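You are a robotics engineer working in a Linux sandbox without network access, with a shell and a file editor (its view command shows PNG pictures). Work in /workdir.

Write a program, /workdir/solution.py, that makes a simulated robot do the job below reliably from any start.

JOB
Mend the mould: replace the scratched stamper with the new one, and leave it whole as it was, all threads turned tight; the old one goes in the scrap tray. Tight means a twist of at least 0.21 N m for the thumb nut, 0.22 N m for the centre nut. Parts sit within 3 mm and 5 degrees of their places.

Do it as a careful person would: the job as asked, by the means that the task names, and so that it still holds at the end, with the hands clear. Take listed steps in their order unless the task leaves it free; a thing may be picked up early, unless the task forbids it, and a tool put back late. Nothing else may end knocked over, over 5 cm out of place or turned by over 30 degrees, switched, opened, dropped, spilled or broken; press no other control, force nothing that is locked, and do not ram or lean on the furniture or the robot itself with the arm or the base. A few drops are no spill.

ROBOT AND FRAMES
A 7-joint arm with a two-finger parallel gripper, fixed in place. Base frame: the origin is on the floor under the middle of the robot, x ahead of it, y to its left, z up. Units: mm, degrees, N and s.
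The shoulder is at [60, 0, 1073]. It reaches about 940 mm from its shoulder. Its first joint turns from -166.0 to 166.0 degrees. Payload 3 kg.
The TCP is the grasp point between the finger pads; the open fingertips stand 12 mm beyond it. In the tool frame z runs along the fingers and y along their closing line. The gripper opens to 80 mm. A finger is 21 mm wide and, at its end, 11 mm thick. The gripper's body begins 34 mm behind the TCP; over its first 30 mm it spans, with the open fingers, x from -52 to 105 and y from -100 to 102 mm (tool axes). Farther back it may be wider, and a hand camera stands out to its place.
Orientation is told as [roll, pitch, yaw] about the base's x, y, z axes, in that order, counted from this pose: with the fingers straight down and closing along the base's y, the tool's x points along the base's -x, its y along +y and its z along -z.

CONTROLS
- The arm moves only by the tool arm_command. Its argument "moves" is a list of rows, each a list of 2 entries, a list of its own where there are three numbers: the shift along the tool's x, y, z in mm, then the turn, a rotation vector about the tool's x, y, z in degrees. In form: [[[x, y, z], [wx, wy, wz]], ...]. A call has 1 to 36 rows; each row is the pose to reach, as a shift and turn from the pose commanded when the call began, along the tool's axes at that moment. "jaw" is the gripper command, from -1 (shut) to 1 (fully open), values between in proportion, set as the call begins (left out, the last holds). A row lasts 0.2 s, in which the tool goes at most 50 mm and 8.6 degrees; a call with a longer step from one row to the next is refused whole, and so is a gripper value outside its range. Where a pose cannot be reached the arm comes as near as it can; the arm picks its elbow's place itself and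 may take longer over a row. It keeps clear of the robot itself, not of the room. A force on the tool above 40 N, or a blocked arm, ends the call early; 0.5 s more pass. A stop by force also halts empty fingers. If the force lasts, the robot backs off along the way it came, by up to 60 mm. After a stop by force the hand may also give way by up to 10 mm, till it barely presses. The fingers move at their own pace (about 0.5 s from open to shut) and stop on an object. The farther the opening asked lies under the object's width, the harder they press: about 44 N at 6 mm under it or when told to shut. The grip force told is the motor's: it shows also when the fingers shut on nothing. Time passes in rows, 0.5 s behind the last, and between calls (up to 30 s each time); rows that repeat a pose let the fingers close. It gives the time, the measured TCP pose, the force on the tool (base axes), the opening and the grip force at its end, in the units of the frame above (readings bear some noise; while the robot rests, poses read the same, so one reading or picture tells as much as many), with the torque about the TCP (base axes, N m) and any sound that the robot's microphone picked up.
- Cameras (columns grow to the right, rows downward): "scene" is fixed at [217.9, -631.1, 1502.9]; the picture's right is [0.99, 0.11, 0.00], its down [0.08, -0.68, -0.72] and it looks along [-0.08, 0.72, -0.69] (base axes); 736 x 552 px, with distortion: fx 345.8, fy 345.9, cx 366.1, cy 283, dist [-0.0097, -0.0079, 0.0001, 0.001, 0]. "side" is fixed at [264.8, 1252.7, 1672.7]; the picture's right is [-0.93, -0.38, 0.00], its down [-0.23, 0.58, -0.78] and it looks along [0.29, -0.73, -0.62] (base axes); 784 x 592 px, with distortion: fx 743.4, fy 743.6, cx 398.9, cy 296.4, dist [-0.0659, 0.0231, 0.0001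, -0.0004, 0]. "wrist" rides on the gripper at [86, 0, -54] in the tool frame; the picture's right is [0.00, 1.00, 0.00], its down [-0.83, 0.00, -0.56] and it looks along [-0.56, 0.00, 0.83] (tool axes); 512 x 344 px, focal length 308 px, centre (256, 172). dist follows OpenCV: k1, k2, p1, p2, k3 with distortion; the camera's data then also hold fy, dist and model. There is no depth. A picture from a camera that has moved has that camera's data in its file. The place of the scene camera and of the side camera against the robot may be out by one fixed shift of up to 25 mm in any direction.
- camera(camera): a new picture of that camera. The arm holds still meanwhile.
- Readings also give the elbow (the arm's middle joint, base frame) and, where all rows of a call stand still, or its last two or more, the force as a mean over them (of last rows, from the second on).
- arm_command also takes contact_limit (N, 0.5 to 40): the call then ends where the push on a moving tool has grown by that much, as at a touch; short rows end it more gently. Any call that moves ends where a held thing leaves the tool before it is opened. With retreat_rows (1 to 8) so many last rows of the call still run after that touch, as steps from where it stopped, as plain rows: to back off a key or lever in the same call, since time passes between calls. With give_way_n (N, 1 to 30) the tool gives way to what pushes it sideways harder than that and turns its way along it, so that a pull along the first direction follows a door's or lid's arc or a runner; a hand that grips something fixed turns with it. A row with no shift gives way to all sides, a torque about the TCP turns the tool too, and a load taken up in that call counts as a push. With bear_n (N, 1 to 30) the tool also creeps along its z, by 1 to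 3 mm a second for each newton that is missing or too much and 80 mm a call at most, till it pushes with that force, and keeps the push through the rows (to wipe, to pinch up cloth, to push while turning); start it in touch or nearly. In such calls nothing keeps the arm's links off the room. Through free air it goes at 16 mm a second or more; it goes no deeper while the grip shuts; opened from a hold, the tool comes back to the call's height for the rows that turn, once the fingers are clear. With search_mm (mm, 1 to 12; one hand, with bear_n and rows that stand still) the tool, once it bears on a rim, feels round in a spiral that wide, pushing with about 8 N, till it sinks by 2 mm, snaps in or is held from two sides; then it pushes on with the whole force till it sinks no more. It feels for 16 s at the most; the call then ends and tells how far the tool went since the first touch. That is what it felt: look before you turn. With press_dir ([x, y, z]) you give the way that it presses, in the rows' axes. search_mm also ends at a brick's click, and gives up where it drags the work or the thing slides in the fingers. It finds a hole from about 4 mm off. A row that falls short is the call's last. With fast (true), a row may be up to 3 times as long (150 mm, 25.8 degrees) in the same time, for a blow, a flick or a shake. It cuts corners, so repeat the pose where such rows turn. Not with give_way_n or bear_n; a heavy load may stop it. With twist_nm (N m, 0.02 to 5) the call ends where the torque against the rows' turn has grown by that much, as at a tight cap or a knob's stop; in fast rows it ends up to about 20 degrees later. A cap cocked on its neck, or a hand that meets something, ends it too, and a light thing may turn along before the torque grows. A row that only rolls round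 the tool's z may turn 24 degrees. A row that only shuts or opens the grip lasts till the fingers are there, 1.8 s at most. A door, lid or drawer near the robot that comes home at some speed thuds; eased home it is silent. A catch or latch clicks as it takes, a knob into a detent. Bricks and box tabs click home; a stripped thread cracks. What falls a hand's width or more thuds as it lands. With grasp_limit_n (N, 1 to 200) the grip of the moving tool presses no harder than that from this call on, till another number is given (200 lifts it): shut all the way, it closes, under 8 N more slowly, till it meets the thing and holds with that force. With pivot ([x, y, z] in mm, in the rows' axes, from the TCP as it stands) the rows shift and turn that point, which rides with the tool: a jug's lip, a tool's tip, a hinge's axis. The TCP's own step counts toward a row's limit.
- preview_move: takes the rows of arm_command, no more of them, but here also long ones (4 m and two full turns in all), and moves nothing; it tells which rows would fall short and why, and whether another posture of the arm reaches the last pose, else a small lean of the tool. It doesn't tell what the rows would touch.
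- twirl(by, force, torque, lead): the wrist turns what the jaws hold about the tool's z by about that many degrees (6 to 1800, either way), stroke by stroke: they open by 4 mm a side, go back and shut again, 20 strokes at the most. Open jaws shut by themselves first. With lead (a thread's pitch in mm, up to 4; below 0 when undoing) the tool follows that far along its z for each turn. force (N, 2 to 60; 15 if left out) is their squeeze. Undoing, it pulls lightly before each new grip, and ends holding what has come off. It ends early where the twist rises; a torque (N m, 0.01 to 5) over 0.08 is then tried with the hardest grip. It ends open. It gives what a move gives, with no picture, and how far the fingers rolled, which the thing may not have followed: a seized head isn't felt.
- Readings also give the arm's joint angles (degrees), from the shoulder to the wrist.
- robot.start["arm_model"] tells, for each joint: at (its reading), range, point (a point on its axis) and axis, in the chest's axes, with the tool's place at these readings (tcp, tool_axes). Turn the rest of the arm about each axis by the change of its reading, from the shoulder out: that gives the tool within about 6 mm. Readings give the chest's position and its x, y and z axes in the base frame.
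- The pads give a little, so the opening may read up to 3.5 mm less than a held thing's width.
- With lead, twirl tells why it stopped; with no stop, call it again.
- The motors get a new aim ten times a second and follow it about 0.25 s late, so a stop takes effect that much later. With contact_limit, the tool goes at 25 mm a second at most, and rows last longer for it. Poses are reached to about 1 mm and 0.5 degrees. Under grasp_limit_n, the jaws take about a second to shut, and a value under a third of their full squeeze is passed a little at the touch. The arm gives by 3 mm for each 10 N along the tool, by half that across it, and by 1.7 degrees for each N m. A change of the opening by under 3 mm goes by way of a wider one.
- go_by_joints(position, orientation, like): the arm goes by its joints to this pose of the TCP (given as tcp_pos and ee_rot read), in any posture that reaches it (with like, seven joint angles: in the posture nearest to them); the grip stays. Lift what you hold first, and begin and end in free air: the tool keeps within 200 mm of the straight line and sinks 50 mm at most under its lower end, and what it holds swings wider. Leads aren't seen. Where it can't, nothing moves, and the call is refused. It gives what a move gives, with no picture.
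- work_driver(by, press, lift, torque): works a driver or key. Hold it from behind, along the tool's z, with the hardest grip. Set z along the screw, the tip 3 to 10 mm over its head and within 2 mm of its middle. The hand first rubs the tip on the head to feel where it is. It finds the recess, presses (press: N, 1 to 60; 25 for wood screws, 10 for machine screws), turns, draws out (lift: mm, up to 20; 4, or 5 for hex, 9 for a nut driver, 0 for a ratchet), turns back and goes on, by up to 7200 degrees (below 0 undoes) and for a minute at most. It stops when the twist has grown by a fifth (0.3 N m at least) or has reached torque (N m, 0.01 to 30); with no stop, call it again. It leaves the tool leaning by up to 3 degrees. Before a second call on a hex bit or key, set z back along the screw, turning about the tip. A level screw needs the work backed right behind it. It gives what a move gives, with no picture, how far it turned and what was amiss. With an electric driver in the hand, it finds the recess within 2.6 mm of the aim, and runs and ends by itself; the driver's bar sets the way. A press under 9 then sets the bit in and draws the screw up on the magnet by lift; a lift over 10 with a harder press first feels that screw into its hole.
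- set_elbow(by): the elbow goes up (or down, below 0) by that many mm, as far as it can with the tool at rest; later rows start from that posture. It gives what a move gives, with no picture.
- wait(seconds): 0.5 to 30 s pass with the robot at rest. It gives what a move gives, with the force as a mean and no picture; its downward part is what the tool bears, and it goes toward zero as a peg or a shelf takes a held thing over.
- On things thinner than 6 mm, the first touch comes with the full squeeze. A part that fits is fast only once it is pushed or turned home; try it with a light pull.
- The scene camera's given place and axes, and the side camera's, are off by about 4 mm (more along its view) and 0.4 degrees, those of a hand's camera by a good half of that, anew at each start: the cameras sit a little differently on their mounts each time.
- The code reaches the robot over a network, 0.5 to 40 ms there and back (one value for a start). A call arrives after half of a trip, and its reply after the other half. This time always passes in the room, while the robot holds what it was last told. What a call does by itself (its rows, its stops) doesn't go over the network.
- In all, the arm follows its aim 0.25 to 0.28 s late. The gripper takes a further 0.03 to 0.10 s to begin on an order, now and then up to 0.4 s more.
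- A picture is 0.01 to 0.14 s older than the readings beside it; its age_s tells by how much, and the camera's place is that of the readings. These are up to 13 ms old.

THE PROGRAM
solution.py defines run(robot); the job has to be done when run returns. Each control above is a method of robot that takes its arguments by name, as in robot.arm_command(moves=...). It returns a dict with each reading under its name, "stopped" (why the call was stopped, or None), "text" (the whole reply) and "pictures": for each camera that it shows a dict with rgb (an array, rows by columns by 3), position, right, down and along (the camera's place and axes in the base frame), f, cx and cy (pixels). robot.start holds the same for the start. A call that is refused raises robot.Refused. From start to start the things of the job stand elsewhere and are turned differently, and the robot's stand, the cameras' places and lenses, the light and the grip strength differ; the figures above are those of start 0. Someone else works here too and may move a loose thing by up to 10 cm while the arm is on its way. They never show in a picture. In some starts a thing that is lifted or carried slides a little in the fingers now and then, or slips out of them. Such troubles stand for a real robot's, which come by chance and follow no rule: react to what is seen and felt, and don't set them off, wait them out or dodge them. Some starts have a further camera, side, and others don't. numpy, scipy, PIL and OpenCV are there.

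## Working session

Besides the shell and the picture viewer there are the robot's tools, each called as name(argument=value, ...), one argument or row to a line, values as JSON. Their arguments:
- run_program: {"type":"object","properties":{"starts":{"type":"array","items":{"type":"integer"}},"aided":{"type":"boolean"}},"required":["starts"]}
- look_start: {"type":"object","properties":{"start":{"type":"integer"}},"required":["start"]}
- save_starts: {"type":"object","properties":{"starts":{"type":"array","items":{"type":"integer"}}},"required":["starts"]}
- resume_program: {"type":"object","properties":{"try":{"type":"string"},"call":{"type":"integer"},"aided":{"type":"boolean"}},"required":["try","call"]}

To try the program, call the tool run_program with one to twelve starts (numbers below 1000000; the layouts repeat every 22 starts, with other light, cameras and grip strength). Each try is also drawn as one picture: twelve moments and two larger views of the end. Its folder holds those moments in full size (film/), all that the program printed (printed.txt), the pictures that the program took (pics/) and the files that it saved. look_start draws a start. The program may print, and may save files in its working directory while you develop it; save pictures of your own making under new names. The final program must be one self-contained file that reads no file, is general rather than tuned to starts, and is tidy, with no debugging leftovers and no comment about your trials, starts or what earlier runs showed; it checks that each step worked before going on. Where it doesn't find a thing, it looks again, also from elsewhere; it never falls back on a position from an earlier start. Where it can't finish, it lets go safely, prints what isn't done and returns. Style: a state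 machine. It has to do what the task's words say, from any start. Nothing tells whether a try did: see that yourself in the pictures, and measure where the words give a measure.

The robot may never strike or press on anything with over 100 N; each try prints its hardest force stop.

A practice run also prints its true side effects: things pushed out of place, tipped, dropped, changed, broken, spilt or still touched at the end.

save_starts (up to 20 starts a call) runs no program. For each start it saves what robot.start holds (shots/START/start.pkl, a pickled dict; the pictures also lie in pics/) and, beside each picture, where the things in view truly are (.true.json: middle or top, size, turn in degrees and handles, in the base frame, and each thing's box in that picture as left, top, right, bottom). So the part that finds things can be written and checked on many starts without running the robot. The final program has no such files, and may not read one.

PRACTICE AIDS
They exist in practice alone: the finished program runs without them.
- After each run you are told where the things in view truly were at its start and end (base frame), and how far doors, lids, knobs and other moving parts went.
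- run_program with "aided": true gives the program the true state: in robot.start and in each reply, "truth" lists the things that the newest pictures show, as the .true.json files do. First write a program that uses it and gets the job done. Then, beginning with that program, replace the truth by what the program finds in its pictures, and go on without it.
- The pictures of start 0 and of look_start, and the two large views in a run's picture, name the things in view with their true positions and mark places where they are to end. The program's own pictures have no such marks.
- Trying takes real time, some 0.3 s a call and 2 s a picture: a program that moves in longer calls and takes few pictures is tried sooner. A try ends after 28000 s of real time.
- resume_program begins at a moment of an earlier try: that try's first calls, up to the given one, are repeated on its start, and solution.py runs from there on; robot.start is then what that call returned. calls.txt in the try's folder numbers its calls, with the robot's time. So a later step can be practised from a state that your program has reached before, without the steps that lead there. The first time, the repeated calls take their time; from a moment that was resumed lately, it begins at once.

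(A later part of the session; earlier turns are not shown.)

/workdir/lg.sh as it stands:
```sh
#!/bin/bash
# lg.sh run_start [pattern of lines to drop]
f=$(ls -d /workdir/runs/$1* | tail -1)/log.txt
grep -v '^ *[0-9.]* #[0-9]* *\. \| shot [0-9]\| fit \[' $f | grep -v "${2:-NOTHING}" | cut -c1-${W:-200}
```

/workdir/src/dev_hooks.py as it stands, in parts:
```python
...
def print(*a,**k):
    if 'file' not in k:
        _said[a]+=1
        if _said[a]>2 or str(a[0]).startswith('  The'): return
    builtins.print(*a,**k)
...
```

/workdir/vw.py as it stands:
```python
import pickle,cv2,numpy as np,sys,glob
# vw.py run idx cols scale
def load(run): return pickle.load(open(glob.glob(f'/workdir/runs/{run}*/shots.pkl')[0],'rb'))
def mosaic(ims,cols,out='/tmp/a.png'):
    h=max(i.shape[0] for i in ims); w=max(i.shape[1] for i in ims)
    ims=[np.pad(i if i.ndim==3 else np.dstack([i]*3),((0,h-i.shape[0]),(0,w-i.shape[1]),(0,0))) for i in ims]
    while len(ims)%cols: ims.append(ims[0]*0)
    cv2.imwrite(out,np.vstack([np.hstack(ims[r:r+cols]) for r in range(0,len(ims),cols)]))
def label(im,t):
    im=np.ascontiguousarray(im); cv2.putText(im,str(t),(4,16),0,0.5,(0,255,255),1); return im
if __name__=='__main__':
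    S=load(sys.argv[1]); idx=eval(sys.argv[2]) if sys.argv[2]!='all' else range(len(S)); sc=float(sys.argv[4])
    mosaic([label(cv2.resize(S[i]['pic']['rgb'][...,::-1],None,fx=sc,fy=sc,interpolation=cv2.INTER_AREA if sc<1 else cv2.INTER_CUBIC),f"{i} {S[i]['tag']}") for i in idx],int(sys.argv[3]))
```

```bash
cd /workdir && cat src/f_job.py src/dev_hooks.py dev3.py
```

```text
# ---------------------------------------------------------------- the job

class State(Enum):
    SURVEY = auto()
    UNSCREW_THUMB_NUTS = auto()
    LIFT_WASHERS = auto()
    LIFT_RING = auto()
    UNSCREW_CENTRE_NUT = auto()
    SCRAP_OLD_STAMPER = auto()
    FIT_NEW_STAMPER = auto()
    SCREW_ON_CENTRE_NUT = auto()
    FIT_RING = auto()
    FIT_WASHERS = auto()
    SCREW_ON_THUMB_NUTS = auto()
    TIGHTEN_THUMB_NUTS = auto()
    INSPECT = auto()
    DONE = auto()


MOST_TROUBLES = 25      # in one state


class Job:
    """Each state's method checks its own work and gives the next state.

    After a trouble the hand is freed and the state is entered again; it goes on with what is left.
    """

    def __init__(self, robot):
        self.site = Site(robot)
        self.arm = self.site.arm
        self.scout = Scout(self.site)
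        self.handler = Handler(self.site, self.scout)
        self.spanner = Spanner(self.site, self.handler)
        self.thumb_nuts, self.washers = [], []
        self.ring = self.centre_nut = self.old = self.new = None
        self.at_work = None

    def run(self):
        state, troubles = State.SURVEY, Counter()
        try:
            while state is not State.DONE:
                try:
                    state = getattr(self, state.name.lower())()
                except (Trouble, self.site.robot.Refused) as trouble:
                    print(f"{state.name}: {trouble}")
                    troubles[state] += 1
                    if troubles[state] > MOST_TROUBLES:
                        raise GiveUp(trouble) from trouble
                    self.free_hand()
            print("The mould is mended.")
        except GiveUp as reason:
            self.free_hand()
            print(f"Not done from {state.name} on: {reason}.")
            for part in self.site.parts:
                print(f"  The {part.name} is {part.stage.value}.")
        self.withdraw()

    def free_hand(self):
        """Notes where a lost part went, or lets a held one down; then opens the fingers and rises."""
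        site, arm = self.site, self.arm
        try:
            if site.load and arm.held_width:
                arm.feel(site.bench.level + 13.0, force=3.0, speed=15.0)
        except (Trouble, site.robot.Refused):
            pass
        if site.load:
            site.load.part.pos, site.load.part.rot = site.load_pose()
            site.load.part.lost = True
        elif self.at_work and self.at_work.stage is Stage.PARKED:
            self.at_work.stage = Stage.LOOSE
        site.load, arm.held_width = None, None
        try:
            arm.set_jaw(min(arm.width + SPARE, 80.0))
            arm.rise(arm.pos[2] + 35.0, speed=25.0, contact_limit=12.0)
        except (Trouble, site.robot.Refused):
            pass

    def withdraw(self):
        if self.site.bench:
            try:
                self.arm.rise(self.site.bench.face[2] + 150.0)
            except (Trouble, self.site.robot.Refused):
                print("The hand could not be drawn back further.")

    # ------------------------------------------------------------ steps shared by the states

    def on_own_stud(self, nut):
        return apart(nut.pos, nut.seat) < 3.0 and nut.pos[2] < nut.seat[2] + 11.0

    def take_off(self, part):
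        """Takes a part off the mould, or from where it fell, and lays it on the bench."""
        self.at_work = part
        for _ in range(5):
            if part.stage is Stage.LOOSE:
                self.scout.locate(part)
            if part.stage is Stage.PARKED:
                return
            if part.kind in (THUMB_NUT, CENTRE_NUT) and self.on_own_stud(part):
                self.spanner.unscrew(part)
                self.handler.park_load()
            else:
                self.handler.park(part)
        raise Trouble(f"the {part.name} does not lie flat")

    def put_on(self, part):
        """Puts a washer, the ring or the new stamper at its place."""
        self.at_work = part
        if part.stage is Stage.FITTED:
            return
        self.scout.locate(part)
        if norm(part.pos - part.seat) > 3.5 or not self.scout.is_seated(part):
            rots = [self.site.bench.rot] if part.kind is RING else turn_z(np.array(ANY_TURN))
            self.handler.fetch(part, part.seat, rots)
            self.handler.slip_on(part)
            if not self.scout.is_seated(part):
                raise Trouble(f"the {part.name} is not at its place")
        part.pos, part.rot, part.stage = part.seat, self.site.bench.rot, Stage.FITTED

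    def screw_on(self, nut):
        """Runs a nut down its stud till it is snug."""
        self.at_work = nut
        if nut.stage in (Stage.FITTED, Stage.TIGHT):
            return
        plan = self.spanner.plan(nut)
        if nut.stage is not Stage.MOUNTED:
            self.scout.locate(nut)
        if self.on_own_stud(nut):
            self.spanner.unscrew(nut)
        else:
            self.handler.fetch(nut, nut.seat, turn_z(np.array(ANY_TURN)), [plan.lean])
        self.spanner.run_down(nut, plan, self.spanner.start_thread(nut, plan))
        if not self.scout.is_seated(nut):
            raise Trouble(f"the {nut.name} binds before it is home")
        nut.pos, nut.stage = nut.seat, Stage.FITTED

    def tighten(self, nut):
        self.at_work = nut
        if nut.stage is not Stage.TIGHT:
            self.spanner.tighten(nut)
            nut.stage = Stage.TIGHT

    def is_scrapped(self):
        """Looks whether the old stamper lies flat inside the tray."""
        old, bench = self.old, self.site.bench
        self.scout.locate(old)
        return (bench.in_tray(old.pos) > STAMPER.radius and tilt_of(old.rot) < 3.0
                and old.pos[2] < bench.level + TRAY_FLOOR + STAMPER.height / 2 + 3.0)

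    # ------------------------------------------------------------ the states

    def survey(self):
        site = self.site
        site.bench, site.parts = None, []
        face, rot, views = self.scout.find_mould()
        site.bench = Bench(face, rot)

        def part(name, kind, stud=np.zeros(3)):
            seat = face + rot @ stud + SEATS[kind] * UP
            site.parts.append(Part(name, kind, seat, seat, rot))
            return site.parts[-1]

        self.thumb_nuts = [part(f"thumb nut {k + 1}", THUMB_NUT, stud) for k, stud in enumerate(STUDS)]
        self.washers = [part(f"washer {k + 1}", WASHER, stud) for k, stud in enumerate(STUDS)]
        self.ring, self.centre_nut = part("clamp ring", RING), part("centre nut", CENTRE_NUT)
        self.old = part("scratched stamper", STAMPER)
        place = self.scout.survey(views)
        self.new = part("new stamper", STAMPER)
        self.new.pos, self.new.stage = place, Stage.PARKED
        site.bench.add_fixtures(self.new)
        self.scout.locate(self.new)
        self.scout.find_tray()
        self.handler.ring_spot(self.ring)
        return State.UNSCREW_THUMB_NUTS

    def unscrew_thumb_nuts(self):
        for nut in self.thumb_nuts:
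            self.take_off(nut)
        return State.LIFT_WASHERS

    def lift_washers(self):
        for washer in self.washers:
            self.take_off(washer)
        return State.LIFT_RING

    def lift_ring(self):
        self.take_off(self.ring)
        self.handler.kept_free = []
        return State.UNSCREW_CENTRE_NUT

    def unscrew_centre_nut(self):
        self.take_off(self.centre_nut)
        return State.SCRAP_OLD_STAMPER

    def scrap_old_stamper(self):
        old, site = self.old, self.site
        self.at_work = old
        self.scout.find_tray()
        if old.stage is Stage.MOUNTED or not self.is_scrapped():
            goal = site.bench.tray[0] + (TRAY_FLOOR + STAMPER.height / 2) * UP
            self.handler.fetch(old, goal, turn_z(np.array(ANY_TURN)))
            site.travel(*self.handler.release_pose(goal))
            self.handler.measure_load()
            self.handler.lower(*self.handler.release_pose(goal))
            self.handler.let_go()
            old.pos, old.rot, old.flat = at_height(old.pos, goal[2]), np.eye(3), True
            self.scout.find_tray()
            if not self.is_scrapped():
                raise Trouble("the scratched stamper is not inside the tray")
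        old.stage = Stage.SCRAPPED
        return State.FIT_NEW_STAMPER

    def fit_new_stamper(self):
        self.put_on(self.new)
        return State.SCREW_ON_CENTRE_NUT

    def screw_on_centre_nut(self):
        self.screw_on(self.centre_nut)
        self.tighten(self.centre_nut)
        return State.FIT_RING

    def fit_ring(self):
        self.put_on(self.ring)
        return State.FIT_WASHERS

    def fit_washers(self):
        for washer in self.washers:
            self.put_on(washer)
        return State.SCREW_ON_THUMB_NUTS

    def screw_on_thumb_nuts(self):
        for nut in self.thumb_nuts:
            self.screw_on(nut)
        return State.TIGHTEN_THUMB_NUTS

    def tighten_thumb_nuts(self):
        for nut in self.thumb_nuts:
            self.tighten(nut)
        return State.INSPECT

    def inspect(self):
        bench = self.site.bench
        self.scout.find_tray()
        if not self.is_scrapped():
            self.old.stage = Stage.LOOSE
            return State.SCRAP_OLD_STAMPER
        view = self.site.look(bench.face, 330.0, lean=-10.0)
        if find_pose([view], WHOLE_MOULD, bench.face, bench.rot, (2, 2, 2), (0, 0, 1))[2] < WELL_SEEN:
            raise GiveUp("the mould does not look whole")
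        return State.DONE


def run(robot):
    Job(robot).run()

# ---- development hooks
import pickle, time, traceback, json, os
np.set_printoptions(precision=1,suppress=True,linewidth=220)
_LOG=open('log.txt','w'); _D={'t':0,'truth':[],'n':0,'shots':[],'depth':0}
def log(*a): print('%6.1f #%d'%(_D['t'],_D['n']),' '*_D['depth'],*a,file=_LOG,flush=True)
_SKIP=("stops so far",'time','tcp_pos','ee_rot','force:','ft_torque','gripper_width','finger_force','joint angles','elbow','chest','joints allow','mean force')
_NAMES={'thumb nut':('thumb nut',),'washer':('thick washer',),'centre nut':('centre nut',),'stamper':('stamper','scratched stamper'),'clamp ring':('clamp ring',)}
def _true(kind,pos):
    T=[t for t in _D['truth'] if t['name'] in _NAMES[kind.name]]
    if not T: return ''
    t=min(T,key=lambda t:norm(np.array(t['centre'])-pos)); return f"ERR {pos-np.array(t['centre'])-(.5*UP if kind is STAMPER else 0)} true tilt {t['tilt']} yaw {t['yaw']}"
class _Spy:
    def __init__(s,r): s._r=r; s.start=r.start; s.Refused=r.Refused; _D['truth']=r.start.get('truth',[])
    def __getattr__(s,name):
        def call(**kw):
            try: r=getattr(s._r,name)(**kw)
            except s.Refused as e: log('REFUSED',e); raise
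            _D['n']+=1; _D['t']=r.get('time',_D['t'])
            if name=='camera': _D['truth']=r.get('truth',[])
            else:
                extra=' / '.join(l for l in r['text'].split('\n') if l.strip() and not l.startswith(_SKIP))
                extra=extra.replace("the force on the tool changed by as much as was asked; the commanded pose now lies on the row's line, as far along as the tool got",'CONTACT').replace('; the commanded pose is now the measured one','')
                o={k:v for k,v in kw.items() if k not in('moves','press_dir')}
                log('.',len(kw.get('moves',[])),np.array(kw['moves'][-1]).ravel() if 'moves' in kw else name,o or '','->',r['tcp_pos'],r['ee_rot'],'F',r.get('mean force',r['force']),'m'*('mean force' in r),'T',r['ft_torque'],'w',r['gripper_width'],r['finger_force'],extra)
            return r
        return call
def _fmt(a):
    if isinstance(a,Part): return a.name
    if isinstance(a,(float,int,str,bool,Strokes,np.bool_)) or a is None: return str(round(a,2) if isinstance(a,float) else a)
    if isinstance(a,np.ndarray): return str(a) if a.shape==(3,) else ('yaw%.0f/%.0f'%(tool_yaw(a),tilt_of(a)) if a.shape==(3,3) else '..')
    if isinstance(a,(tuple,list)) and len(a)<4: return '('+' '.join(map(_fmt,a))+')'
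    return '_'
def _trace(cls,names,after=None):
    for name in names.split():
        def mk(f,name):
            def g(self,*a,**k):
                log('>',name,*map(_fmt,a)); _D['depth']+=1
                try: r=f(self,*a,**k)
                except Exception as e:
                    if not getattr(e,'seen',0): log('!!',name,type(e).__name__,e); e.seen=1
                    raise
                finally: _D['depth']-=1
                x=after(self,name,a,r) if after else ''
                if x or r is not None: log('<',name,_fmt(r),x or '')
                return r
            return g
        setattr(cls,name,mk(getattr(cls,name),name))
def _after(self,name,a,r):
    if name in('locate','examine'): p=a[0]; return f'{p.pos} tilt {np.degrees(np.arccos(min(1,p.rot[2,2]))):.1f} yaw {angle_of(p.rot[:,0]):.1f} flat {p.flat} {_true(p.kind,p.pos)}'
    if name=='is_seated': return _true(a[0].kind,a[0].seat)
    if name=='measure_load':
        L=self.site.load; p,R=self.site.load_pose(); return f'{L.part.name} in hand {L.pos} tilt {tilt_of(R):.1f} yaw {angle_of(R[:,0]):.1f} {_true(L.part.kind,p)}'
    if name=='find_mould': return f'eye {self.site.eye.offset} bench {self.site.eye.bench} yaw {angle_of(r[1][:,0]):.2f} '+_true(CENTRE_NUT,r[0]+21*UP)
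    if name=='find_tray': return str(self.site.bench.tray)
_trace(Scout,'find_mould survey find_tray locate examine is_seated is_bare guesses',_after)
_trace(Handler,'choose_grasp rough_grasp take lift draw_up ease slide_down measure_load lower let_go choose_spot park_load park fetch hover feel_for_hole slip_on',_after)
_trace(Spanner,'plan unscrew comes_off start_thread run_down tighten')
_trace(Job,'free_hand '+' '.join(s.name.lower() for s in State if s is not State.DONE))
_fp=find_pose
def find_pose(views,shape,pos,rot,*a,**k):
    r=_fp(views,shape,pos,rot,*a,**k); log('fit',r[0]-pos,'tilt %.1f'%tilt_of(r[1]),'score %.2f'%r[2]); return r
_shoot=Eye.shoot
def _shoot2(self):
    v=_shoot(self); _D['shots'].append(dict(n=_D['n'],tag=str(_D['n']),p=v.hand[0],R=v.hand[1],w=v.hand[2],pic={k:x for k,x in v.picture.items() if k!='rgb'},truth=_D['truth'],eye=(self.offset,self.axes,self.bench)))
    pickle.dump(_D['shots'],open('meta.pkl','wb')); log('shot',len(_D['shots'])-1); return v
Eye.shoot=_shoot2
def _map(job):
    b=job.site.bench
    if not b: return
    h=job.site.relief().heights[b.fine.index(b.coarse.places)]-b.level
    im=np.zeros(h.shape+(3,),np.uint8); im[b.steepness>0]=60; im[b.top()]+=30; im[b.bare()]=(200,150,110); im[b.looks['red']]=(0,0,160); im[h>.5]=np.stack([np.clip(255-h,0,255),np.clip(120+h*2,0,255),np.clip(h*4,0,255)],-1)[h>.5]
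    for c,r in job.handler.kept_free: im[abs(apart(b.coarse.places,c)-r)<3]=255
    for r in WORK_RANGE+(797,): im[abs(apart(b.coarse.places,SHOULDER)-r)<2]=(0,255,255)
    cv2.imwrite(f"map{_D['n']}.png",im)
for _n in ('lift_ring','fit_new_stamper'):
    def _mk(f):
        def g(self): _map(self); return f(self)
        return g
    setattr(Job,_n,_mk(getattr(Job,_n)))
import builtins
_said=Counter()
def print(*a,**k):
    if 'file' not in k:
        _said[a]+=1
        if _said[a]>2 or str(a[0]).startswith('  The'): return
    builtins.print(*a,**k)
def run(robot):
    job=Job(_Spy(robot)); _D['job']=job
    try: DEV(job) if 'DEV' in globals() else job.run()
    except Exception: log(traceback.format_exc()); print(traceback.format_exc()[-900:])
    _map(job); log('cpu',time.process_time())

def DEV(job):
    """deliberate drops of small parts, then recovery"""
    job.survey(); site,h,arm=job.site,job.handler,job.arm
    rng=np.random.default_rng(int(site.bench.face[0]))
    def guarded(f):
        for _ in range(6):
            try: return f()
            except (Trouble,site.robot.Refused) as e: print('T',e); job.free_hand()
    nut=job.thumb_nuts[2]; guarded(lambda: job.take_off(nut))
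    w=job.washers[2]; guarded(lambda: job.take_off(w))
    for k,part in enumerate([nut,nut,nut,w,nut,w,nut]):
        log('DROP',k,part.name)
        def drop():
            job.scout.locate(part); g=h.choose_grasp(part,part.pos,turn_z(np.array(ANY_TURN)),[-30.,-20.,0.]); h.take(part,*g)
            if k<4:
                spot=h.choose_spot(part); R=tool_rotation(tool_yaw(arm.rot),(55.,70.,60.,55.)[k])
                for yaw in range(0,360,30):
                    R=tool_rotation(bearing(spot)+yaw,-(55.,70.,60.,55.)[k]) if 0 else tool_rotation(bearing(spot)+yaw,(50.,62.,70.,55.)[k])
                    p=at_height(spot,site.lowest(site.relief(),spot,R,4.))
                    if reachable(p,R): break
                site.travel(p,R)
            else:
                p=site.bench.face+(118+rng.uniform(-25,8))*direction(rng.uniform(-110,-50)); site.travel(at_height(p,790),tool_rotation(bearing(p)))
            part.pos,part.rot=site.load_pose(); arm.set_jaw(60); site.load=None; part.lost=True; part.stage=Stage.LOOSE; part.flat=False
        guarded(drop); guarded(lambda: job.take_off(part)); guarded(lambda: job.scout.locate(part)); log('DROPPED END',part.stage,_true(part.kind,part.pos))
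```

```bash
cd /workdir && ls runs | tail -8; W=170 ./lg.sh 021_start4 'guesses\|draw_up' | awk '/DROP 0/{f=1} f' | head -150
```

```text
020_start21
020_start4
020_start6
020_start9
021_start12
021_start21
021_start4
021_start9
 195.5 #110  DROP 0 thumb nut 3
 195.5 #110  > locate thumb nut 3
 198.8 #113  < locate None [558.8 195.4 748. ] tilt 0.0 yaw -135.0 flat True ERR [ 0.8 -0.6 -0. ] true tilt 0 yaw -141.0
 198.8 #113  > choose_grasp thumb nut 3 [558.8 195.4 748. ] .. (-30.0 -20.0 0.0)
 198.8 #113  < choose_grasp ([558.8 195.4 757.1] yaw-255/30 42.0) 
 198.8 #113  > take thumb nut 3 [558.8 195.4 757.1] yaw-255/30 42.0
 207.5 #117   > lift thumb nut 3
 209.7 #118    > measure_load
 209.7 #119    < measure_load _ thumb nut 3 in hand [-4.3 -0.2  6.9] tilt 0.0 yaw -135.0 ERR [-0.1 -0.2 -0.5] true tilt 1 yaw -142.0
 209.7 #119  > choose_spot thumb nut 3
 209.7 #119  < choose_spot [550.1 195.6 740. ] 
 218.0 #121  > locate thumb nut 3
 220.6 #123   > examine thumb nut 3 [560.6 194.7 748. ] 21.76
 225.5 #127   < examine True [558.9 195.4 748. ] tilt 0.0 yaw 0.0 flat True ERR [-0.1 -0.6 -0. ] true tilt 0 yaw 118.0
 225.5 #127  < locate None [558.9 195.4 748. ] tilt 0.0 yaw 0.0 flat True ERR [-0.1 -0.6 -0. ] true tilt 0 yaw 118.0
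 225.5 #127  > park thumb nut 3
 225.5 #127   > choose_spot thumb nut 3
 225.5 #127   < choose_spot [562.1 195.6 740. ] 
 225.5 #127   > choose_grasp thumb nut 3 [562.1 195.6 748. ] ..
 225.5 #127   < choose_grasp ([558.9 195.4 753.5] yaw75/0 42.0) 
 225.5 #127   > take thumb nut 3 [558.9 195.4 753.5] yaw75/0 42.0
 234.4 #131    > lift thumb nut 3
 236.5 #132     > measure_load
 236.5 #133     < measure_load _ thumb nut 3 in hand [ 0.  -0.1  5.4] tilt 0.0 yaw 0.0 ERR [-0.8  0.3  0.6] true tilt 0 yaw 118.0
 236.5 #133   > park_load None
 236.5 #133    > choose_spot thumb nut 3
 236.5 #133    < choose_spot [562.1 195.6 740. ] 
 237.6 #134    > measure_load
 237.6 #135    < measure_load _ thumb nut 3 in hand [ 0.  -0.1  5.4] tilt 0.0 yaw 0.0 ERR [ 0.1 -0.4  1. ] true tilt 0 yaw 118.0
 237.6 #135    > is_bare _ [562.1 195.6 740. ] 23.0
 237.6 #135    < is_bare True 
 237.6 #135    > lower [561.9 195.7 753.3] yaw75/0
 241.6 #137    < lower True 
 241.6 #137    > let_go
 244.4 #139  > locate thumb nut 3
 248.2 #143  < locate None [562.  195.8 748. ] tilt 0.0 yaw 0.0 flat True ERR [ 0.  -0.2 -0. ] true tilt 0 yaw 118.0
 248.2 #143  DROPPED END Stage.PARKED ERR [ 0.  -0.2 -0. ] true tilt 0 yaw 118.0
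 248.2 #143  DROP 1 thumb nut 3
 248.2 #143  > locate thumb nut 3
 249.2 #145  < locate None [561.8 195.9 748. ] tilt 0.0 yaw 0.0 flat True ERR [-0.2 -0.1 -0. ] true tilt 0 yaw 118.0
 249.2 #145  > choose_grasp thumb nut 3 [561.8 195.9 748. ] .. (-30.0 -20.0 0.0)
 249.2 #145  < choose_grasp ([561.8 195.9 757.1] yaw-240/30 42.0) 
 249.2 #145  > take thumb nut 3 [561.8 195.9 757.1] yaw-240/30 42.0
 257.0 #148   > lift thumb nut 3
 259.1 #149    > measure_load
 259.1 #150    < measure_load _ thumb nut 3 in hand [-4.3 -0.2  7.5] tilt 0.0 yaw 0.0 ERR [-0.  -0.1 -0.1] true tilt 0 yaw 118.0
 259.1 #150  > choose_spot thumb nut 3
 259.1 #150  < choose_spot [562.1 191.6 740. ] 
 267.9 #154  > locate thumb nut 3
 270.7 #156   > examine thumb nut 3 [551.6 185.  748. ] 20.92
 275.6 #160   < examine True [550.3 185.2 748. ] tilt 180.0 yaw 180.0 flat False ERR [ 0.3  0.2 -0. ] true tilt 180 yaw -154.0
 275.6 #160  < locate None [550.3 185.2 748. ] tilt 180.0 yaw 180.0 flat False ERR [ 0.3  0.2 -0. ] true tilt 180 yaw -154.0
 275.6 #160  > park thumb nut 3
 275.6 #160   > choose_spot thumb nut 3
 275.6 #160   < choose_spot [558.1 195.6 740. ] 
 275.6 #160   > rough_grasp thumb nut 3
 275.6 #160   < rough_grasp ([550.3 185.2 756. ] yaw60/26 42.0) 
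 275.6 #160   > take thumb nut 3 [550.3 185.2 756. ] yaw60/26 42.0
 284.8 #164    > lift thumb nut 3
 286.9 #165     > measure_load
 286.9 #166     < measure_load _ thumb nut 3 in hand [5.1 0.2 6.7] tilt 7.0 yaw 179.8 ERR [-1.7 -1.  -1. ] true tilt 180 yaw -154.0
 286.9 #166   > park_load None
 286.9 #166    > choose_spot thumb nut 3
 286.9 #166    < choose_spot [558.1 195.6 740. ] 
 295.8 #169    > measure_load
 295.8 #170    < measure_load _ thumb nut 3 in hand [6.  0.6 5.8] tilt 84.5 yaw -56.8 ERR [1.1 0.1 2.2] true tilt 102 yaw -44.0
 295.8 #170    > is_bare _ [558.1 195.6 740. ] 23.0
 295.8 #170    < is_bare False 
 295.8 #170    > choose_spot thumb nut 3
 295.8 #170    < choose_spot [638.1 -44.4 740. ] 
 305.6 #172    > measure_load
 305.6 #173    < measure_load _ thumb nut 3 in hand [3.5 0.5 8.1] tilt 84.5 yaw 3.2 ERR [ 0.9  0.8 -0.8] true tilt 103 yaw 12.0
 305.6 #173    > is_bare _ [638.1 -44.4 740. ] 23.0
 305.6 #173    < is_bare False 
 305.6 #173    > choose_spot thumb nut 3
 305.6 #173    < choose_spot [510.1 -96.4 740. ] 
 308.4 #174    > measure_load
 308.4 #175    < measure_load _ thumb nut 3 in hand [ 2.5 -0.7  8.8] tilt 86.5 yaw 2.0 ERR [-1.1  0.7 -1.8] true tilt 101 yaw 10.0
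 308.4 #175    > is_bare _ [510.1 -96.4 740. ] 23.0
 308.4 #175    < is_bare False 
 308.4 #175    > choose_spot thumb nut 3
 308.4 #175    < choose_spot [730.1 -40.4 740. ] 
 311.3 #176    !! park_load Dropped the part has slipped out of the fingers
 311.3 #176  > free_hand
 314.5 #178  > locate thumb nut 3
 318.8 #180   > examine thumb nut 3 [ 542.4 -166.3  748. ] -5.75
 323.8 #184   < examine True [ 541.1 -168.4  748. ] tilt 180.0 yaw -180.0 flat False ERR [ 0.1  0.6 -0. ] true tilt 180 yaw 54.0
 323.8 #184  < locate None [ 541.1 -168.4  748. ] tilt 180.0 yaw -180.0 flat False ERR [ 0.1  0.6 -0. ] true tilt 180 yaw 54.0
 323.8 #184  > park thumb nut 3
 323.8 #184   > choose_spot thumb nut 3
 323.8 #184   < choose_spot [ 598.1 -124.4  740. ] 
 323.8 #184   > rough_grasp thumb nut 3
 323.8 #184   < rough_grasp ([ 541.1 -168.4  756. ] yaw-75/26 42.0) 
 323.8 #184   > take thumb nut 3 [ 541.1 -168.4  756. ] yaw-75/26 42.0
 332.1 #188    > lift thumb nut 3
 334.2 #189     > measure_load
 334.2 #190     < measure_load _ thumb nut 3 in hand [ 3.4 -1.2  7.9] tilt 5.2 yaw -179.9 ERR [-0.8 -0.  -1. ] true tilt 180 yaw 55.0
 334.2 #190   > park_load None
 334.2 #190    > choose_spot thumb nut 3
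 334.2 #190    < choose_spot [ 598.1 -124.4  740. ] 
 342.1 #193    > measure_load
 342.1 #194    < measure_load _ thumb nut 3 in hand [ 4.9 -1.   6.1] tilt 84.6 yaw -61.5 ERR [ 0.3 -1.1  1.5] true tilt 101 yaw 128.0
 342.1 #194    > is_bare _ [ 598.1 -124.4  740. ] 23.0
 342.1 #194    < is_bare False 
 342.1 #194    > choose_spot thumb nut 3
 342.1 #194    < choose_spot [ 706.1 -104.4  740. ] 
 342.1 #194    !! park_load Trouble the thumb nut 3 cannot be put down there
 342.1 #194  > free_hand
 349.5 #197  > locate thumb nut 3
 352.7 #199   > examine thumb nut 3 [ 607.2 -126.4  748. ] -12.97
 357.8 #203   < examine True [ 598.5 -125.8  754.6] tilt 90.8 yaw 120.8 flat False ERR [-3.5 -2.8 -0.4] true tilt 90 yaw 120.0
 357.8 #203  < locate None [ 598.5 -125.8  754.6] tilt 90.8 yaw 120.8 flat False ERR [-3.5 -2.8 -0.4] true tilt 90 yaw 120.0
 357.8 #203  > park thumb nut 3
 357.8 #203   > choose_spot thumb nut 3
 357.8 #203   < choose_spot [ 706.1 -104.4  740. ] 
 357.8 #203   > rough_grasp thumb nut 3
 357.8 #203   < rough_grasp ([ 598.5 -125.8  756.6] yaw29/42 42.0) 
 357.8 #203   > take thumb nut 3 [ 598.5 -125.8  756.6] yaw29/42 42.0
 369.9 #206    > lift thumb nut 3
 372.1 #207     > measure_load
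 372.1 #208     < measure_load _ thumb nut 3 in hand [ 5.3 -0.2 -5. ] tilt 78.9 yaw 102.1 ERR [-3.9 -2.2  8.8] true tilt 90 yaw 120.0
 372.1 #208   > park_load None
 372.1 #208    > choose_spot thumb nut 3
 372.1 #208    < choose_spot [ 706.1 -104.4  740. ] 
 375.3 #209    > measure_load
 375.3 #210    < measure_load _ thumb nut 3 in hand [ 7.   0.4 -6.3] tilt 13.8 yaw 61.7 ERR [-11.   -3.9   0.9] true tilt 155 yaw 165.0
 375.3 #210    > is_bare _ [ 706.1 -104.4  740. ] 23.0
 375.3 #210    < is_bare True 
 375.3 #210    !! park_load Trouble the thumb nut 3 cannot be put down there
 375.3 #210  > free_hand
 382.1 #213  > locate thumb nut 3
 384.9 #215   > examine thumb nut 3 [715.7 -96.1 748. ] -9.25
 389.8 #219   < examine True [716.7 -97.4 748. ] tilt nan yaw -179.9 flat False ERR [-0.3 -0.4 -0. ] true tilt 180 yaw 169.0
 389.8 #219  < locate None [716.7 -97.4 748. ] tilt nan yaw -179.9 flat False ERR [-0.3 -0.4 -0. ] true tilt 180 yaw 169.0
 389.8 #219  > park thumb nut 3
 389.8 #219   > choose_spot thumb nut 3
 389.8 #219   < choose_spot [718.1 -96.4 740. ] 
 389.8 #219   > rough_grasp thumb nut 3
 389.8 #219   < rough_grasp ([716.7 -97.4 756. ] yaw0/26 42.0) 
 389.8 #219   > take thumb nut 3 [716.7 -97.4 756. ] yaw0/26 42.0
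 396.7 #222    > lift thumb nut 3
 398.9 #223     > measure_load
 398.9 #224     < measure_load _ thumb nut 3 in hand [ 4.2 -0.2  6.9] tilt 0.0 yaw -179.9 ERR [-1.  -0.5 -0.1] true tilt 180 yaw 169.0
 398.9 #224   > park_load None
 398.9 #224    > choose_spot thumb nut 3
 398.9 #224    < choose_spot [718.1 -96.4 740. ] 
 401.2 #226    > measure_load
 401.2 #227    < measure_load _ thumb nut 3 in hand [ 4.  -0.2  7. ] tilt 6.0 yaw -179.9 ERR [-0.6  0.5 -0.5] true tilt 174 yaw 169.0
 401.2 #227    > is_bare _ [718.1 -96.4 740. ] 23.0
 401.2 #227    < is_bare True 
```

```bash
cd /workdir && W=170 ./lg.sh 021_start4 'guesses\|draw_up\|choose_spot\|> measure\|> lift\|> is_bare' | awk '/401.2 #227/{f=1} f' | head -70; echo ------; W=170 ./lg.sh 021_start9 'guesses\|draw_up\|choose_spot\|> measure\|> lift\|> is_bare' | awk '/DROP 0/{f=1} f' | grep -B22 -A3 -m1 'out of reach'; grep -m2 -B2 'out of reach' runs/021_start9/log.txt | cut -c1-420
```

```text
 401.2 #227    < measure_load _ thumb nut 3 in hand [ 4.  -0.2  7. ] tilt 6.0 yaw -179.9 ERR [-0.6  0.5 -0.5] true tilt 174 yaw 169.0
 401.2 #227    < is_bare True 
 401.2 #227    > lower [717.7 -96.1 764.5] yaw0/32
 406.3 #229    < lower True 
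 406.3 #229    > let_go
 409.1 #231  > locate thumb nut 3
 412.2 #234   > examine thumb nut 3 [717.7 -93.8 748. ] -8.34
 417.1 #238   < examine True [719.1 -96.  748. ] tilt 0.0 yaw -0.3 flat True ERR [-0.9  0.  -0. ] true tilt 180 yaw 165.0
 417.1 #238  < locate None [719.1 -96.  748. ] tilt 0.0 yaw -0.3 flat True ERR [-0.9  0.  -0. ] true tilt 180 yaw 165.0
 417.1 #238  > park thumb nut 3
 417.1 #238   > choose_grasp thumb nut 3 [718.1 -96.4 748. ] ..
 417.1 #238   < choose_grasp ([719.1 -96.  753.5] yaw-0/0 42.0) 
 417.1 #238   > take thumb nut 3 [719.1 -96.  753.5] yaw-0/0 42.0
 425.9 #243     < measure_load _ thumb nut 3 in hand [-1.  -0.1  5.2] tilt 0.0 yaw 179.7 ERR [ 0.  -0.1 -0.2] true tilt 180 yaw 165.0
 425.9 #243   > park_load None
 429.2 #246    < measure_load _ thumb nut 3 in hand [-2.9 -0.2  7.2] tilt 32.0 yaw 179.7 ERR [ 2.8 -0.5  0.1] true tilt 148 yaw 162.0
 429.2 #246    < is_bare True 
 429.2 #246    > lower [711.7 -96.2 766.2] yaw-0/32
 434.0 #248    < lower True 
 434.0 #248    > let_go
 436.9 #250  > locate thumb nut 3
 440.1 #253   > examine thumb nut 3 [723.8 -96.6 748. ] -8.33
 445.0 #257   < examine True [724.8 -96.  748. ] tilt 180.0 yaw 180.0 flat False ERR [-0.2  0.  -0. ] true tilt 180 yaw 165.0
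 445.0 #257  < locate None [724.8 -96.  748. ] tilt 180.0 yaw 180.0 flat False ERR [-0.2  0.  -0. ] true tilt 180 yaw 165.0
 445.0 #257  > park thumb nut 3
 445.0 #257   > rough_grasp thumb nut 3
 445.0 #257   < rough_grasp ([724.8 -96.  756. ] yaw0/26 42.0) 
 445.0 #257   > take thumb nut 3 [724.8 -96.  756. ] yaw0/26 42.0
 454.1 #262     < measure_load _ thumb nut 3 in hand [ 4.1 -0.2  6.2] tilt 0.0 yaw 180.0 ERR [-1.2 -0.2  0.1] true tilt 180 yaw 165.0
 454.1 #262   > park_load None
 456.4 #265    < measure_load _ thumb nut 3 in hand [ 4.1 -0.2  6.3] tilt 6.0 yaw 180.0 ERR [-0.9 -0.3  0.5] true tilt 174 yaw 165.0
 456.4 #265    < is_bare True 
 456.4 #265    > lower [726.2 -96.2 764. ] yaw-0/32
 461.3 #267    < lower True 
 461.3 #267    > let_go
 464.2 #269  > locate thumb nut 3
 467.3 #272   > examine thumb nut 3 [725.8 -93.6 748. ] -8.23
 472.1 #276   < examine True [725.9 -95.5 748. ] tilt 180.0 yaw -180.0 flat False ERR [-1.1  0.5 -0. ] true tilt 180 yaw 165.0
 472.1 #276  < locate None [725.9 -95.5 748. ] tilt 180.0 yaw -180.0 flat False ERR [-1.1  0.5 -0. ] true tilt 180 yaw 165.0
 472.1 #276  > park thumb nut 3
 472.1 #276   > rough_grasp thumb nut 3
 472.1 #276   < rough_grasp ([725.9 -95.5 756. ] yaw0/26 42.0) 
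 472.1 #276   > take thumb nut 3 [725.9 -95.5 756. ] yaw0/26 42.0
 481.2 #281     < measure_load _ thumb nut 3 in hand [ 4.  -0.1  6.9] tilt 0.0 yaw -180.0 ERR [-1.7  0.5 -0.5] true tilt 180 yaw 165.0
 481.2 #281   > park_load None
 483.5 #284    < measure_load _ thumb nut 3 in hand [ 3.8 -0.1  7.1] tilt 6.0 yaw -180.0 ERR [-0.7 -0.3 -1.5] true tilt 174 yaw 165.0
 483.5 #284    < is_bare True 
 483.5 #284    > lower [725.5 -96.3 764.5] yaw0/32
 488.9 #286    < lower True 
 488.9 #286    > let_go
 491.8 #288  > locate thumb nut 3
 494.9 #291   > examine thumb nut 3 [722.8 -96.6 748. ] -8.23
 499.8 #295   < examine True [726. -96. 748.] tilt 180.0 yaw -180.0 flat False 
 499.8 #295  < locate None [726. -96. 748.] tilt 180.0 yaw -180.0 flat False 
 499.8 #295  > park thumb nut 3
 499.8 #295   > rough_grasp thumb nut 3
 499.8 #295   < rough_grasp ([726. -96. 756.] yaw5/26 42.0) 
 499.8 #295   > take thumb nut 3 [726. -96. 756.] yaw5/26 42.0
 509.1 #300     < measure_load _ thumb nut 3 in hand [ 4.3 -0.   6.8] tilt 0.0 yaw -180.0 ERR [-0.9 -0.1  0.6] true tilt 180 yaw 165.0
 509.1 #300   > park_load None
 511.4 #303    < measure_load _ thumb nut 3 in hand [5.6 0.8 7.3] tilt 0.3 yaw -180.0 ERR [-2.8  0.4 -0.7] true tilt 174 yaw 165.0
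 511.4 #303    < is_bare True 
 511.4 #303    > lower [730.6 -88.3 762.7] yaw65/52
 518.4 #305    < lower True 
 518.4 #305    > let_go
 521.0 #307  > free_hand
 524.3 #309  > locate thumb nut 3
 528.3 #311   > examine thumb nut 3 [740.8 -69.7 748. ] -8.24
 533.2 #315   < examine True [741.4 -70.  748. ] tilt 0.0 yaw -0.2 flat True ERR [ 1.4  0.  -0. ] true tilt 0 yaw 75.0
 533.2 #315  < locate None [741.4 -70.  748. ] tilt 0.0 yaw -0.2 flat True ERR [ 1.4  0.  -0. ] true tilt 0 yaw 75.0
------
 319.4 #174  > park thumb nut 3
 319.4 #174   > choose_grasp thumb nut 3 [391.8 122.5 748.6] ..
 319.4 #174   < choose_grasp ([399.9  45.3 754.1] yaw30/0 42.0) 
 319.4 #174   > take thumb nut 3 [399.9  45.3 754.1] yaw30/0 42.0
 328.3 #179     < measure_load _ thumb nut 3 in hand [ 0.  -0.   4.9] tilt 0.0 yaw -0.0 ERR [-1.1 -0.7 -0. ] true tilt 0 yaw -135.0
 328.3 #179   > park_load None
 330.5 #181    < measure_load _ thumb nut 3 in hand [ 0.1 -0.   4.9] tilt 0.0 yaw 0.0 ERR [-0.3 -0.5  0.7] true tilt 1 yaw -134.0
 330.5 #181    < is_bare True 
 330.5 #181    > lower [391.9 122.6 753.5] yaw30/0
 334.4 #183    < lower True 
 334.4 #183    > let_go
 337.3 #185  > locate thumb nut 3
 339.1 #188  < locate None [392.  123.2 748.6] tilt 0.0 yaw 0.0 flat True ERR [0.  0.2 0.6] true tilt 0 yaw -134.0
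 339.1 #188  DROPPED END Stage.PARKED ERR [0.  0.2 0.6] true tilt 0 yaw -134.0
 339.1 #188  DROP 1 thumb nut 3
 339.1 #188  > locate thumb nut 3
 340.0 #190  < locate None [392.1 122.8 748.6] tilt 0.0 yaw 0.0 flat True ERR [ 0.1 -0.2  0.6] true tilt 0 yaw -134.0
 340.0 #190  > choose_grasp thumb nut 3 [392.1 122.8 748.6] .. (-30.0 -20.0 0.0)
 340.0 #190  < choose_grasp ([392.1 122.8 757.8] yaw30/30 42.0) 
 340.0 #190  > take thumb nut 3 [392.1 122.8 757.8] yaw30/30 42.0
 347.7 #195    < measure_load _ thumb nut 3 in hand [-5.  -0.1  8.5] tilt 0.0 yaw 0.0 ERR [ 1.1 -0.2  1.5] true tilt 0 yaw -134.0
 355.5 #199  > locate thumb nut 3
 358.6 #200   !! locate Trouble a pose was out of reach
 358.6 #200  > free_hand
 361.5 #202  > locate thumb nut 3
 362.6 #203   !! locate Trouble a pose was out of reach
 355.5 #199  . 3 [0. 0. 0. 0. 0. 0.] {'jaw': 0.5} -> [391.8, 123.1, 846.9] [0.1, -61.8, 80.0] F [0.17, 0.09, -0.27] m T [0.02, 0.0, 0.01] w 60.3 0.0 
 355.5 #199  > locate thumb nut 3
 358.6 #200   . 19 [-116.4   10.6  -57.2   27.3   65.3   56. ]  -> [385.5, 126.9, 920.3] [0.2, -19.3, 45.8] F [0.8, 0.2, 0.6]  T [-0.01, -0.03, 0.01] w 60.3 0.1 out of reach, approached as far as the arm can: row 11 (row 11: joint 7 at its end (1 is at the shoulder); short by 3.0 mm and 2.0 degrees)
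 358.6 #200   !! locate Trouble a pose was out of reach
```

```bash
cd /workdir && cat lib.py mos.py ed.py | head -90; grep -n 'shot' runs/021_start4/log.txt | awk '{print $2,$3,$4,$5}' | tr '\n' ';' | cut -c1-1500
```

```text
import glob,pickle,types,sys,time
src=''.join(open(f).read() for f in sorted(glob.glob('/workdir/src/[a-f]_*.py')))
exec(compile(src,'sol','exec'),globals())
from vw import load,mosaic,label
from ortho import truth
np.set_printoptions(precision=2,suppress=True,linewidth=220)
def fake_eye(s):
    st=pickle.load(open(f'/workdir/shots/{s}/start.pkl','rb')); r=types.SimpleNamespace(start=st); return Eye(r,Arm(r))
def draw(view,items,sc=1):
    im=cv2.resize(view.picture['rgb'][...,::-1],None,fx=sc,fy=sc,interpolation=cv2.INTER_CUBIC).copy()
    m=cv2.resize(view.clear,None,fx=sc,fy=sc)<.5; im[m]=im[m]*.6
    for shape,pos,rot in items:
        px,al,w=view.outline(shape,pos,rot)
        for p,k in zip(px,w):
            if k>0: cv2.circle(im,tuple(np.round((p+.5)*sc-.5).astype(int).tolist()),0,(0,255,0) if k==1 else (255,0,255),-1)
    return im
def cal_eye(s):
    import os
    eye=fake_eye(s); f=f'/tmp/eye{s}.pkl'
    if not os.path.exists(f):
        S=load(f'017_start{s}'); th=truth(s); C=at_height(th['centre nut']['centre'],780); yaw=th['centre nut']['yaw']+90
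        eye.calibrate([eye.view(x['pic'],(x['p'],x['R'],x['w'])) for x in S[:7]],C,turn_z(yaw)); pickle.dump((eye.offset,eye.axes),open(f,'wb'))
    eye.offset,eye.axes=pickle.load(open(f,'rb')); return eye
KIND={'thumb nut':THUMB_NUT,'thick washer':WASHER,'centre nut':CENTRE_NUT,'stamper':STAMPER,'scratched stamper':STAMPER,'clamp ring':RING}
def rview(run,i):
    """view i of a dev run, and its truth"""
    d=sorted(glob.glob(f'/workdir/runs/{run}*'))[-1]; M=pickle.load(open(d+'/meta.pkl','rb'))[i]
    fs=sorted(glob.glob(d+'/pics/*wrist.png'),key=lambda f:int(f.split('/')[-1].split('_')[0]))
    n=len(pickle.load(open(d+'/meta.pkl','rb'))); f=fs[len(fs)-n+i]
    pic=dict(M['pic'],rgb=cv2.imread(f)[...,::-1].copy()); off,ax,bench=M['eye']
    return View(pic,bench,M['p']+M['R']@off,M['R']@ax,(M['p'],M['R'],M['w'])),M['truth']
import cv2,numpy as np,glob,sys
# mos.py run idx,idx,.. cols scale [crop x0 y0 x1 y1]
run=sorted(glob.glob('runs/*'))[-1] if sys.argv[1]=='-' else glob.glob(f'runs/{sys.argv[1]}*')[0]
fs=sorted(glob.glob(run+'/pics/*wrist.png'),key=lambda f:int(f.split('/')[-1].split('_')[0]))
idx=eval(sys.argv[2]); cols=int(sys.argv[3]); sc=float(sys.argv[4])
ims=[]
for i in idx:
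    im=cv2.imread(fs[i])
    if len(sys.argv)>5: x0,y0,x1,y1=map(int,sys.argv[5:9]); im=im[y0:y1,x0:x1]
    im=cv2.resize(im,None,fx=sc,fy=sc,interpolation=cv2.INTER_CUBIC if sc>1 else cv2.INTER_AREA)
    cv2.putText(im,f'{i%len(fs)}',(4,16),0,0.55,(0,255,255),1); ims.append(im)
while len(ims)%cols: ims.append(ims[0]*0)
cv2.imwrite('/tmp/a.png',np.vstack([np.hstack(ims[r:r+cols]) for r in range(0,len(ims),cols)])); print(len(fs))
def sub(f,*pairs):
    p=f'/workdir/src/{f}.py'; s=open(p).read()
    for a,b in zip(pairs[::2],pairs[1::2]):
        assert s.count(a)==1,(f,s.count(a),a)
        s=s.replace(a,b)
    open(p,'w').write(s)
def between(f,a,b,new):
    p=f'/workdir/src/{f}.py'; s=open(p).read(); assert s.count(a)==1,(f,s.count(a),a)
    i=s.index(a); j=s.index(b,i) if b else len(s); open(p,'w').write(s[:i]+new+s[j:])
5.5 #2 shot 0;8.1 #4 shot 1;11.3 #6 shot 2;13.6 #8 shot 3;17.8 #10 shot 4;20.9 #12 shot 5;23.3 #14 shot 6;26.8 #16 shot 7;38.1 #18 shot 8;41.1 #20 shot 9;44.4 #22 shot 10;49.8 #24 shot 11;53.8 #26 shot 12;58.2 #28 shot 13;61.0 #30 shot 14;65.1 #32 shot 15;155.2 #84 shot 16;159.9 #86 shot 17;177.4 #98 shot 18;181.0 #100 shot 19;183.1 #102 shot 20;186.0 #104 shot 21;188.8 #106 shot 22;198.8 #113 shot 23;209.7 #119 shot 24;220.6 #123 shot 25;222.7 #125 shot 26;225.5 #127 shot 27;236.5 #133 shot 28;237.6 #135 shot 29;248.2 #143 shot 30;249.2 #145 shot 31;259.1 #150 shot 32;270.7 #156 shot 33;272.8 #158 shot 34;275.6 #160 shot 35;286.9 #166 shot 36;295.8 #170 shot 37;305.6 #173 shot 38;308.4 #175 shot 39;318.8 #180 shot 40;321.0 #182 shot 41;323.8 #184 shot 42;334.2 #190 shot 43;342.1 #194 shot 44;352.7 #199 shot 45;354.9 #201 shot 46;357.8 #203 shot 47;372.1 #208 shot 48;375.3 #210 shot 49;384.9 #215 shot 50;387.0 #217 shot 51;389.8 #219 shot 52;398.9 #224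 shot 53;401.2 #227 shot 54;412.2 #234 shot 55;414.3 #236 shot 56;417.1 #238 shot 57;425.9 #243 shot 58;429.2 #246 shot 59;440.1 #253 shot 60;442.2 #255 shot 61;445.0 #257 shot 62;454.1 #262 shot 63;456.4 #265 shot 64;467.3 #272 shot 65;469.4 #274 shot 66;472.1 #276 shot 67;481.2 #281 shot 68;483.5 #284 shot 69;494.9 #291 shot 70;497.0 #293 shot 71;499.8 #295 shot 72;509.1 #300 shot 73;511.4 #303 shot 74;528.3 #311 shot 75;530.4 #313 shot 76;533.2 #315 shot 77;543.2 #321 shot 78;544.2 #323 shot 79;553.2 #330 shot 80;554.2 #332 s
```

```bash
cd /workdir && python3 mos.py 021_start4 '[37,46,47,48,49,56,57,58]' 4 1.6 106 40 406 300
```

```text
86
```

View /tmp/a.png

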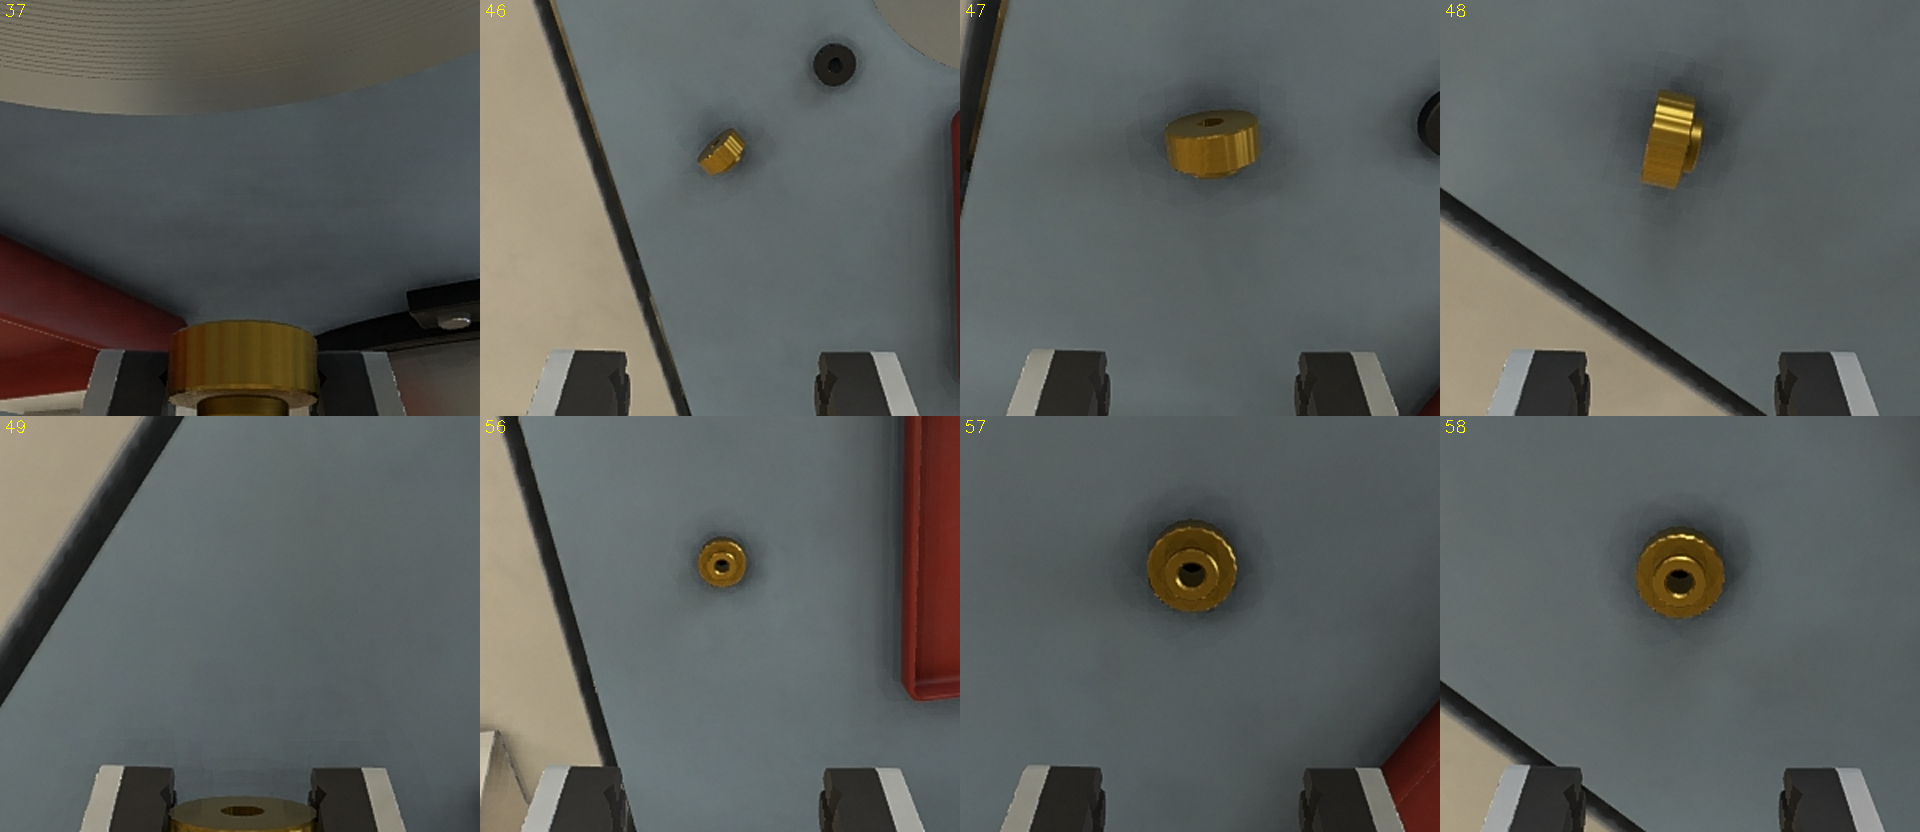

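```bash
cd /workdir && W=150 ./lg.sh 021_start12 'guesses\|draw_up\|> choose_spot\|> measure\|> lift\|> is_bare\|> examine\|< locate\|> locate' | awk '/DROP 1/{f=1} f' | head -120
```

```text
(no output)
```

```bash
cd /workdir && python3 - <<'E'
import pickle
M=pickle.load(open('runs/021_start4/meta.pkl','rb'))
last=None
for i,m in enumerate(M):
    for t in m['truth']:
        if t['name']=='stamper':
            c=[round(x) for x in t['centre']]
            if c!=last: print(i,m['n'],c,t['yaw']); last=c
print(M[46]['truth'][:3])
E
ls runs/021_start4; head -c 600 runs/021_start4/calls.txt
```

```text
0 2 [432, 129, 746] -24.0
18 98 [500, 65, 746] -21.0
[{'name': 'stamper', 'centre': [500.0, 65.0, 746.0], 'size': [188.0, 188.0, 13.0], 'yaw': -21.0, 'tilt': 0, 'foot_top_z': [740.0, 753.0]}, {'name': 'clamp ring', 'centre': [518.0, 400.0, 786.0], 'size': [234.0, 234.0, 10.0], 'yaw': -90.0, 'tilt': 0, 'foot_top_z': [781.0, 791.0]}, {'name': 'thick washer', 'centre': [622.0, 400.0, 795.0], 'size': [24.0, 24.0, 8.0], 'yaw': -90.0, 'tilt': 0, 'foot_top_z': [791.0, 799.0]}]
calls.txt
film
film.png
log.txt
map344.png
meta.pkl
pics
printed.txt
solution.py
1 5.5 s arm_command
2 5.5 s camera
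3 8.1 s arm_command
4 8.1 s camera
5 11.3 s arm_command
6 11.3 s camera
7 13.6 s arm_command
8 13.7 s camera
9 17.8 s arm_command
10 17.8 s camera
11 20.9 s arm_command
12 20.9 s camera
13 23.3 s arm_command
14 23.3 s camera
15 26.8 s arm_command
16 26.8 s camera
17 38.1 s arm_command
18 38.1 s camera
19 41.1 s arm_command
20 41.1 s camera
21 44.4 s arm_command
22 44.4 s camera
23 49.8 s arm_command
24 49.8 s camera
25 53.8 s arm_command
26 53.8 s camera
27 58.2 s arm_command
28 58.2 s camera
29 61.0 s arm_command
30 61.0 s camera
31 65.1 s arm_command
32 65.
```

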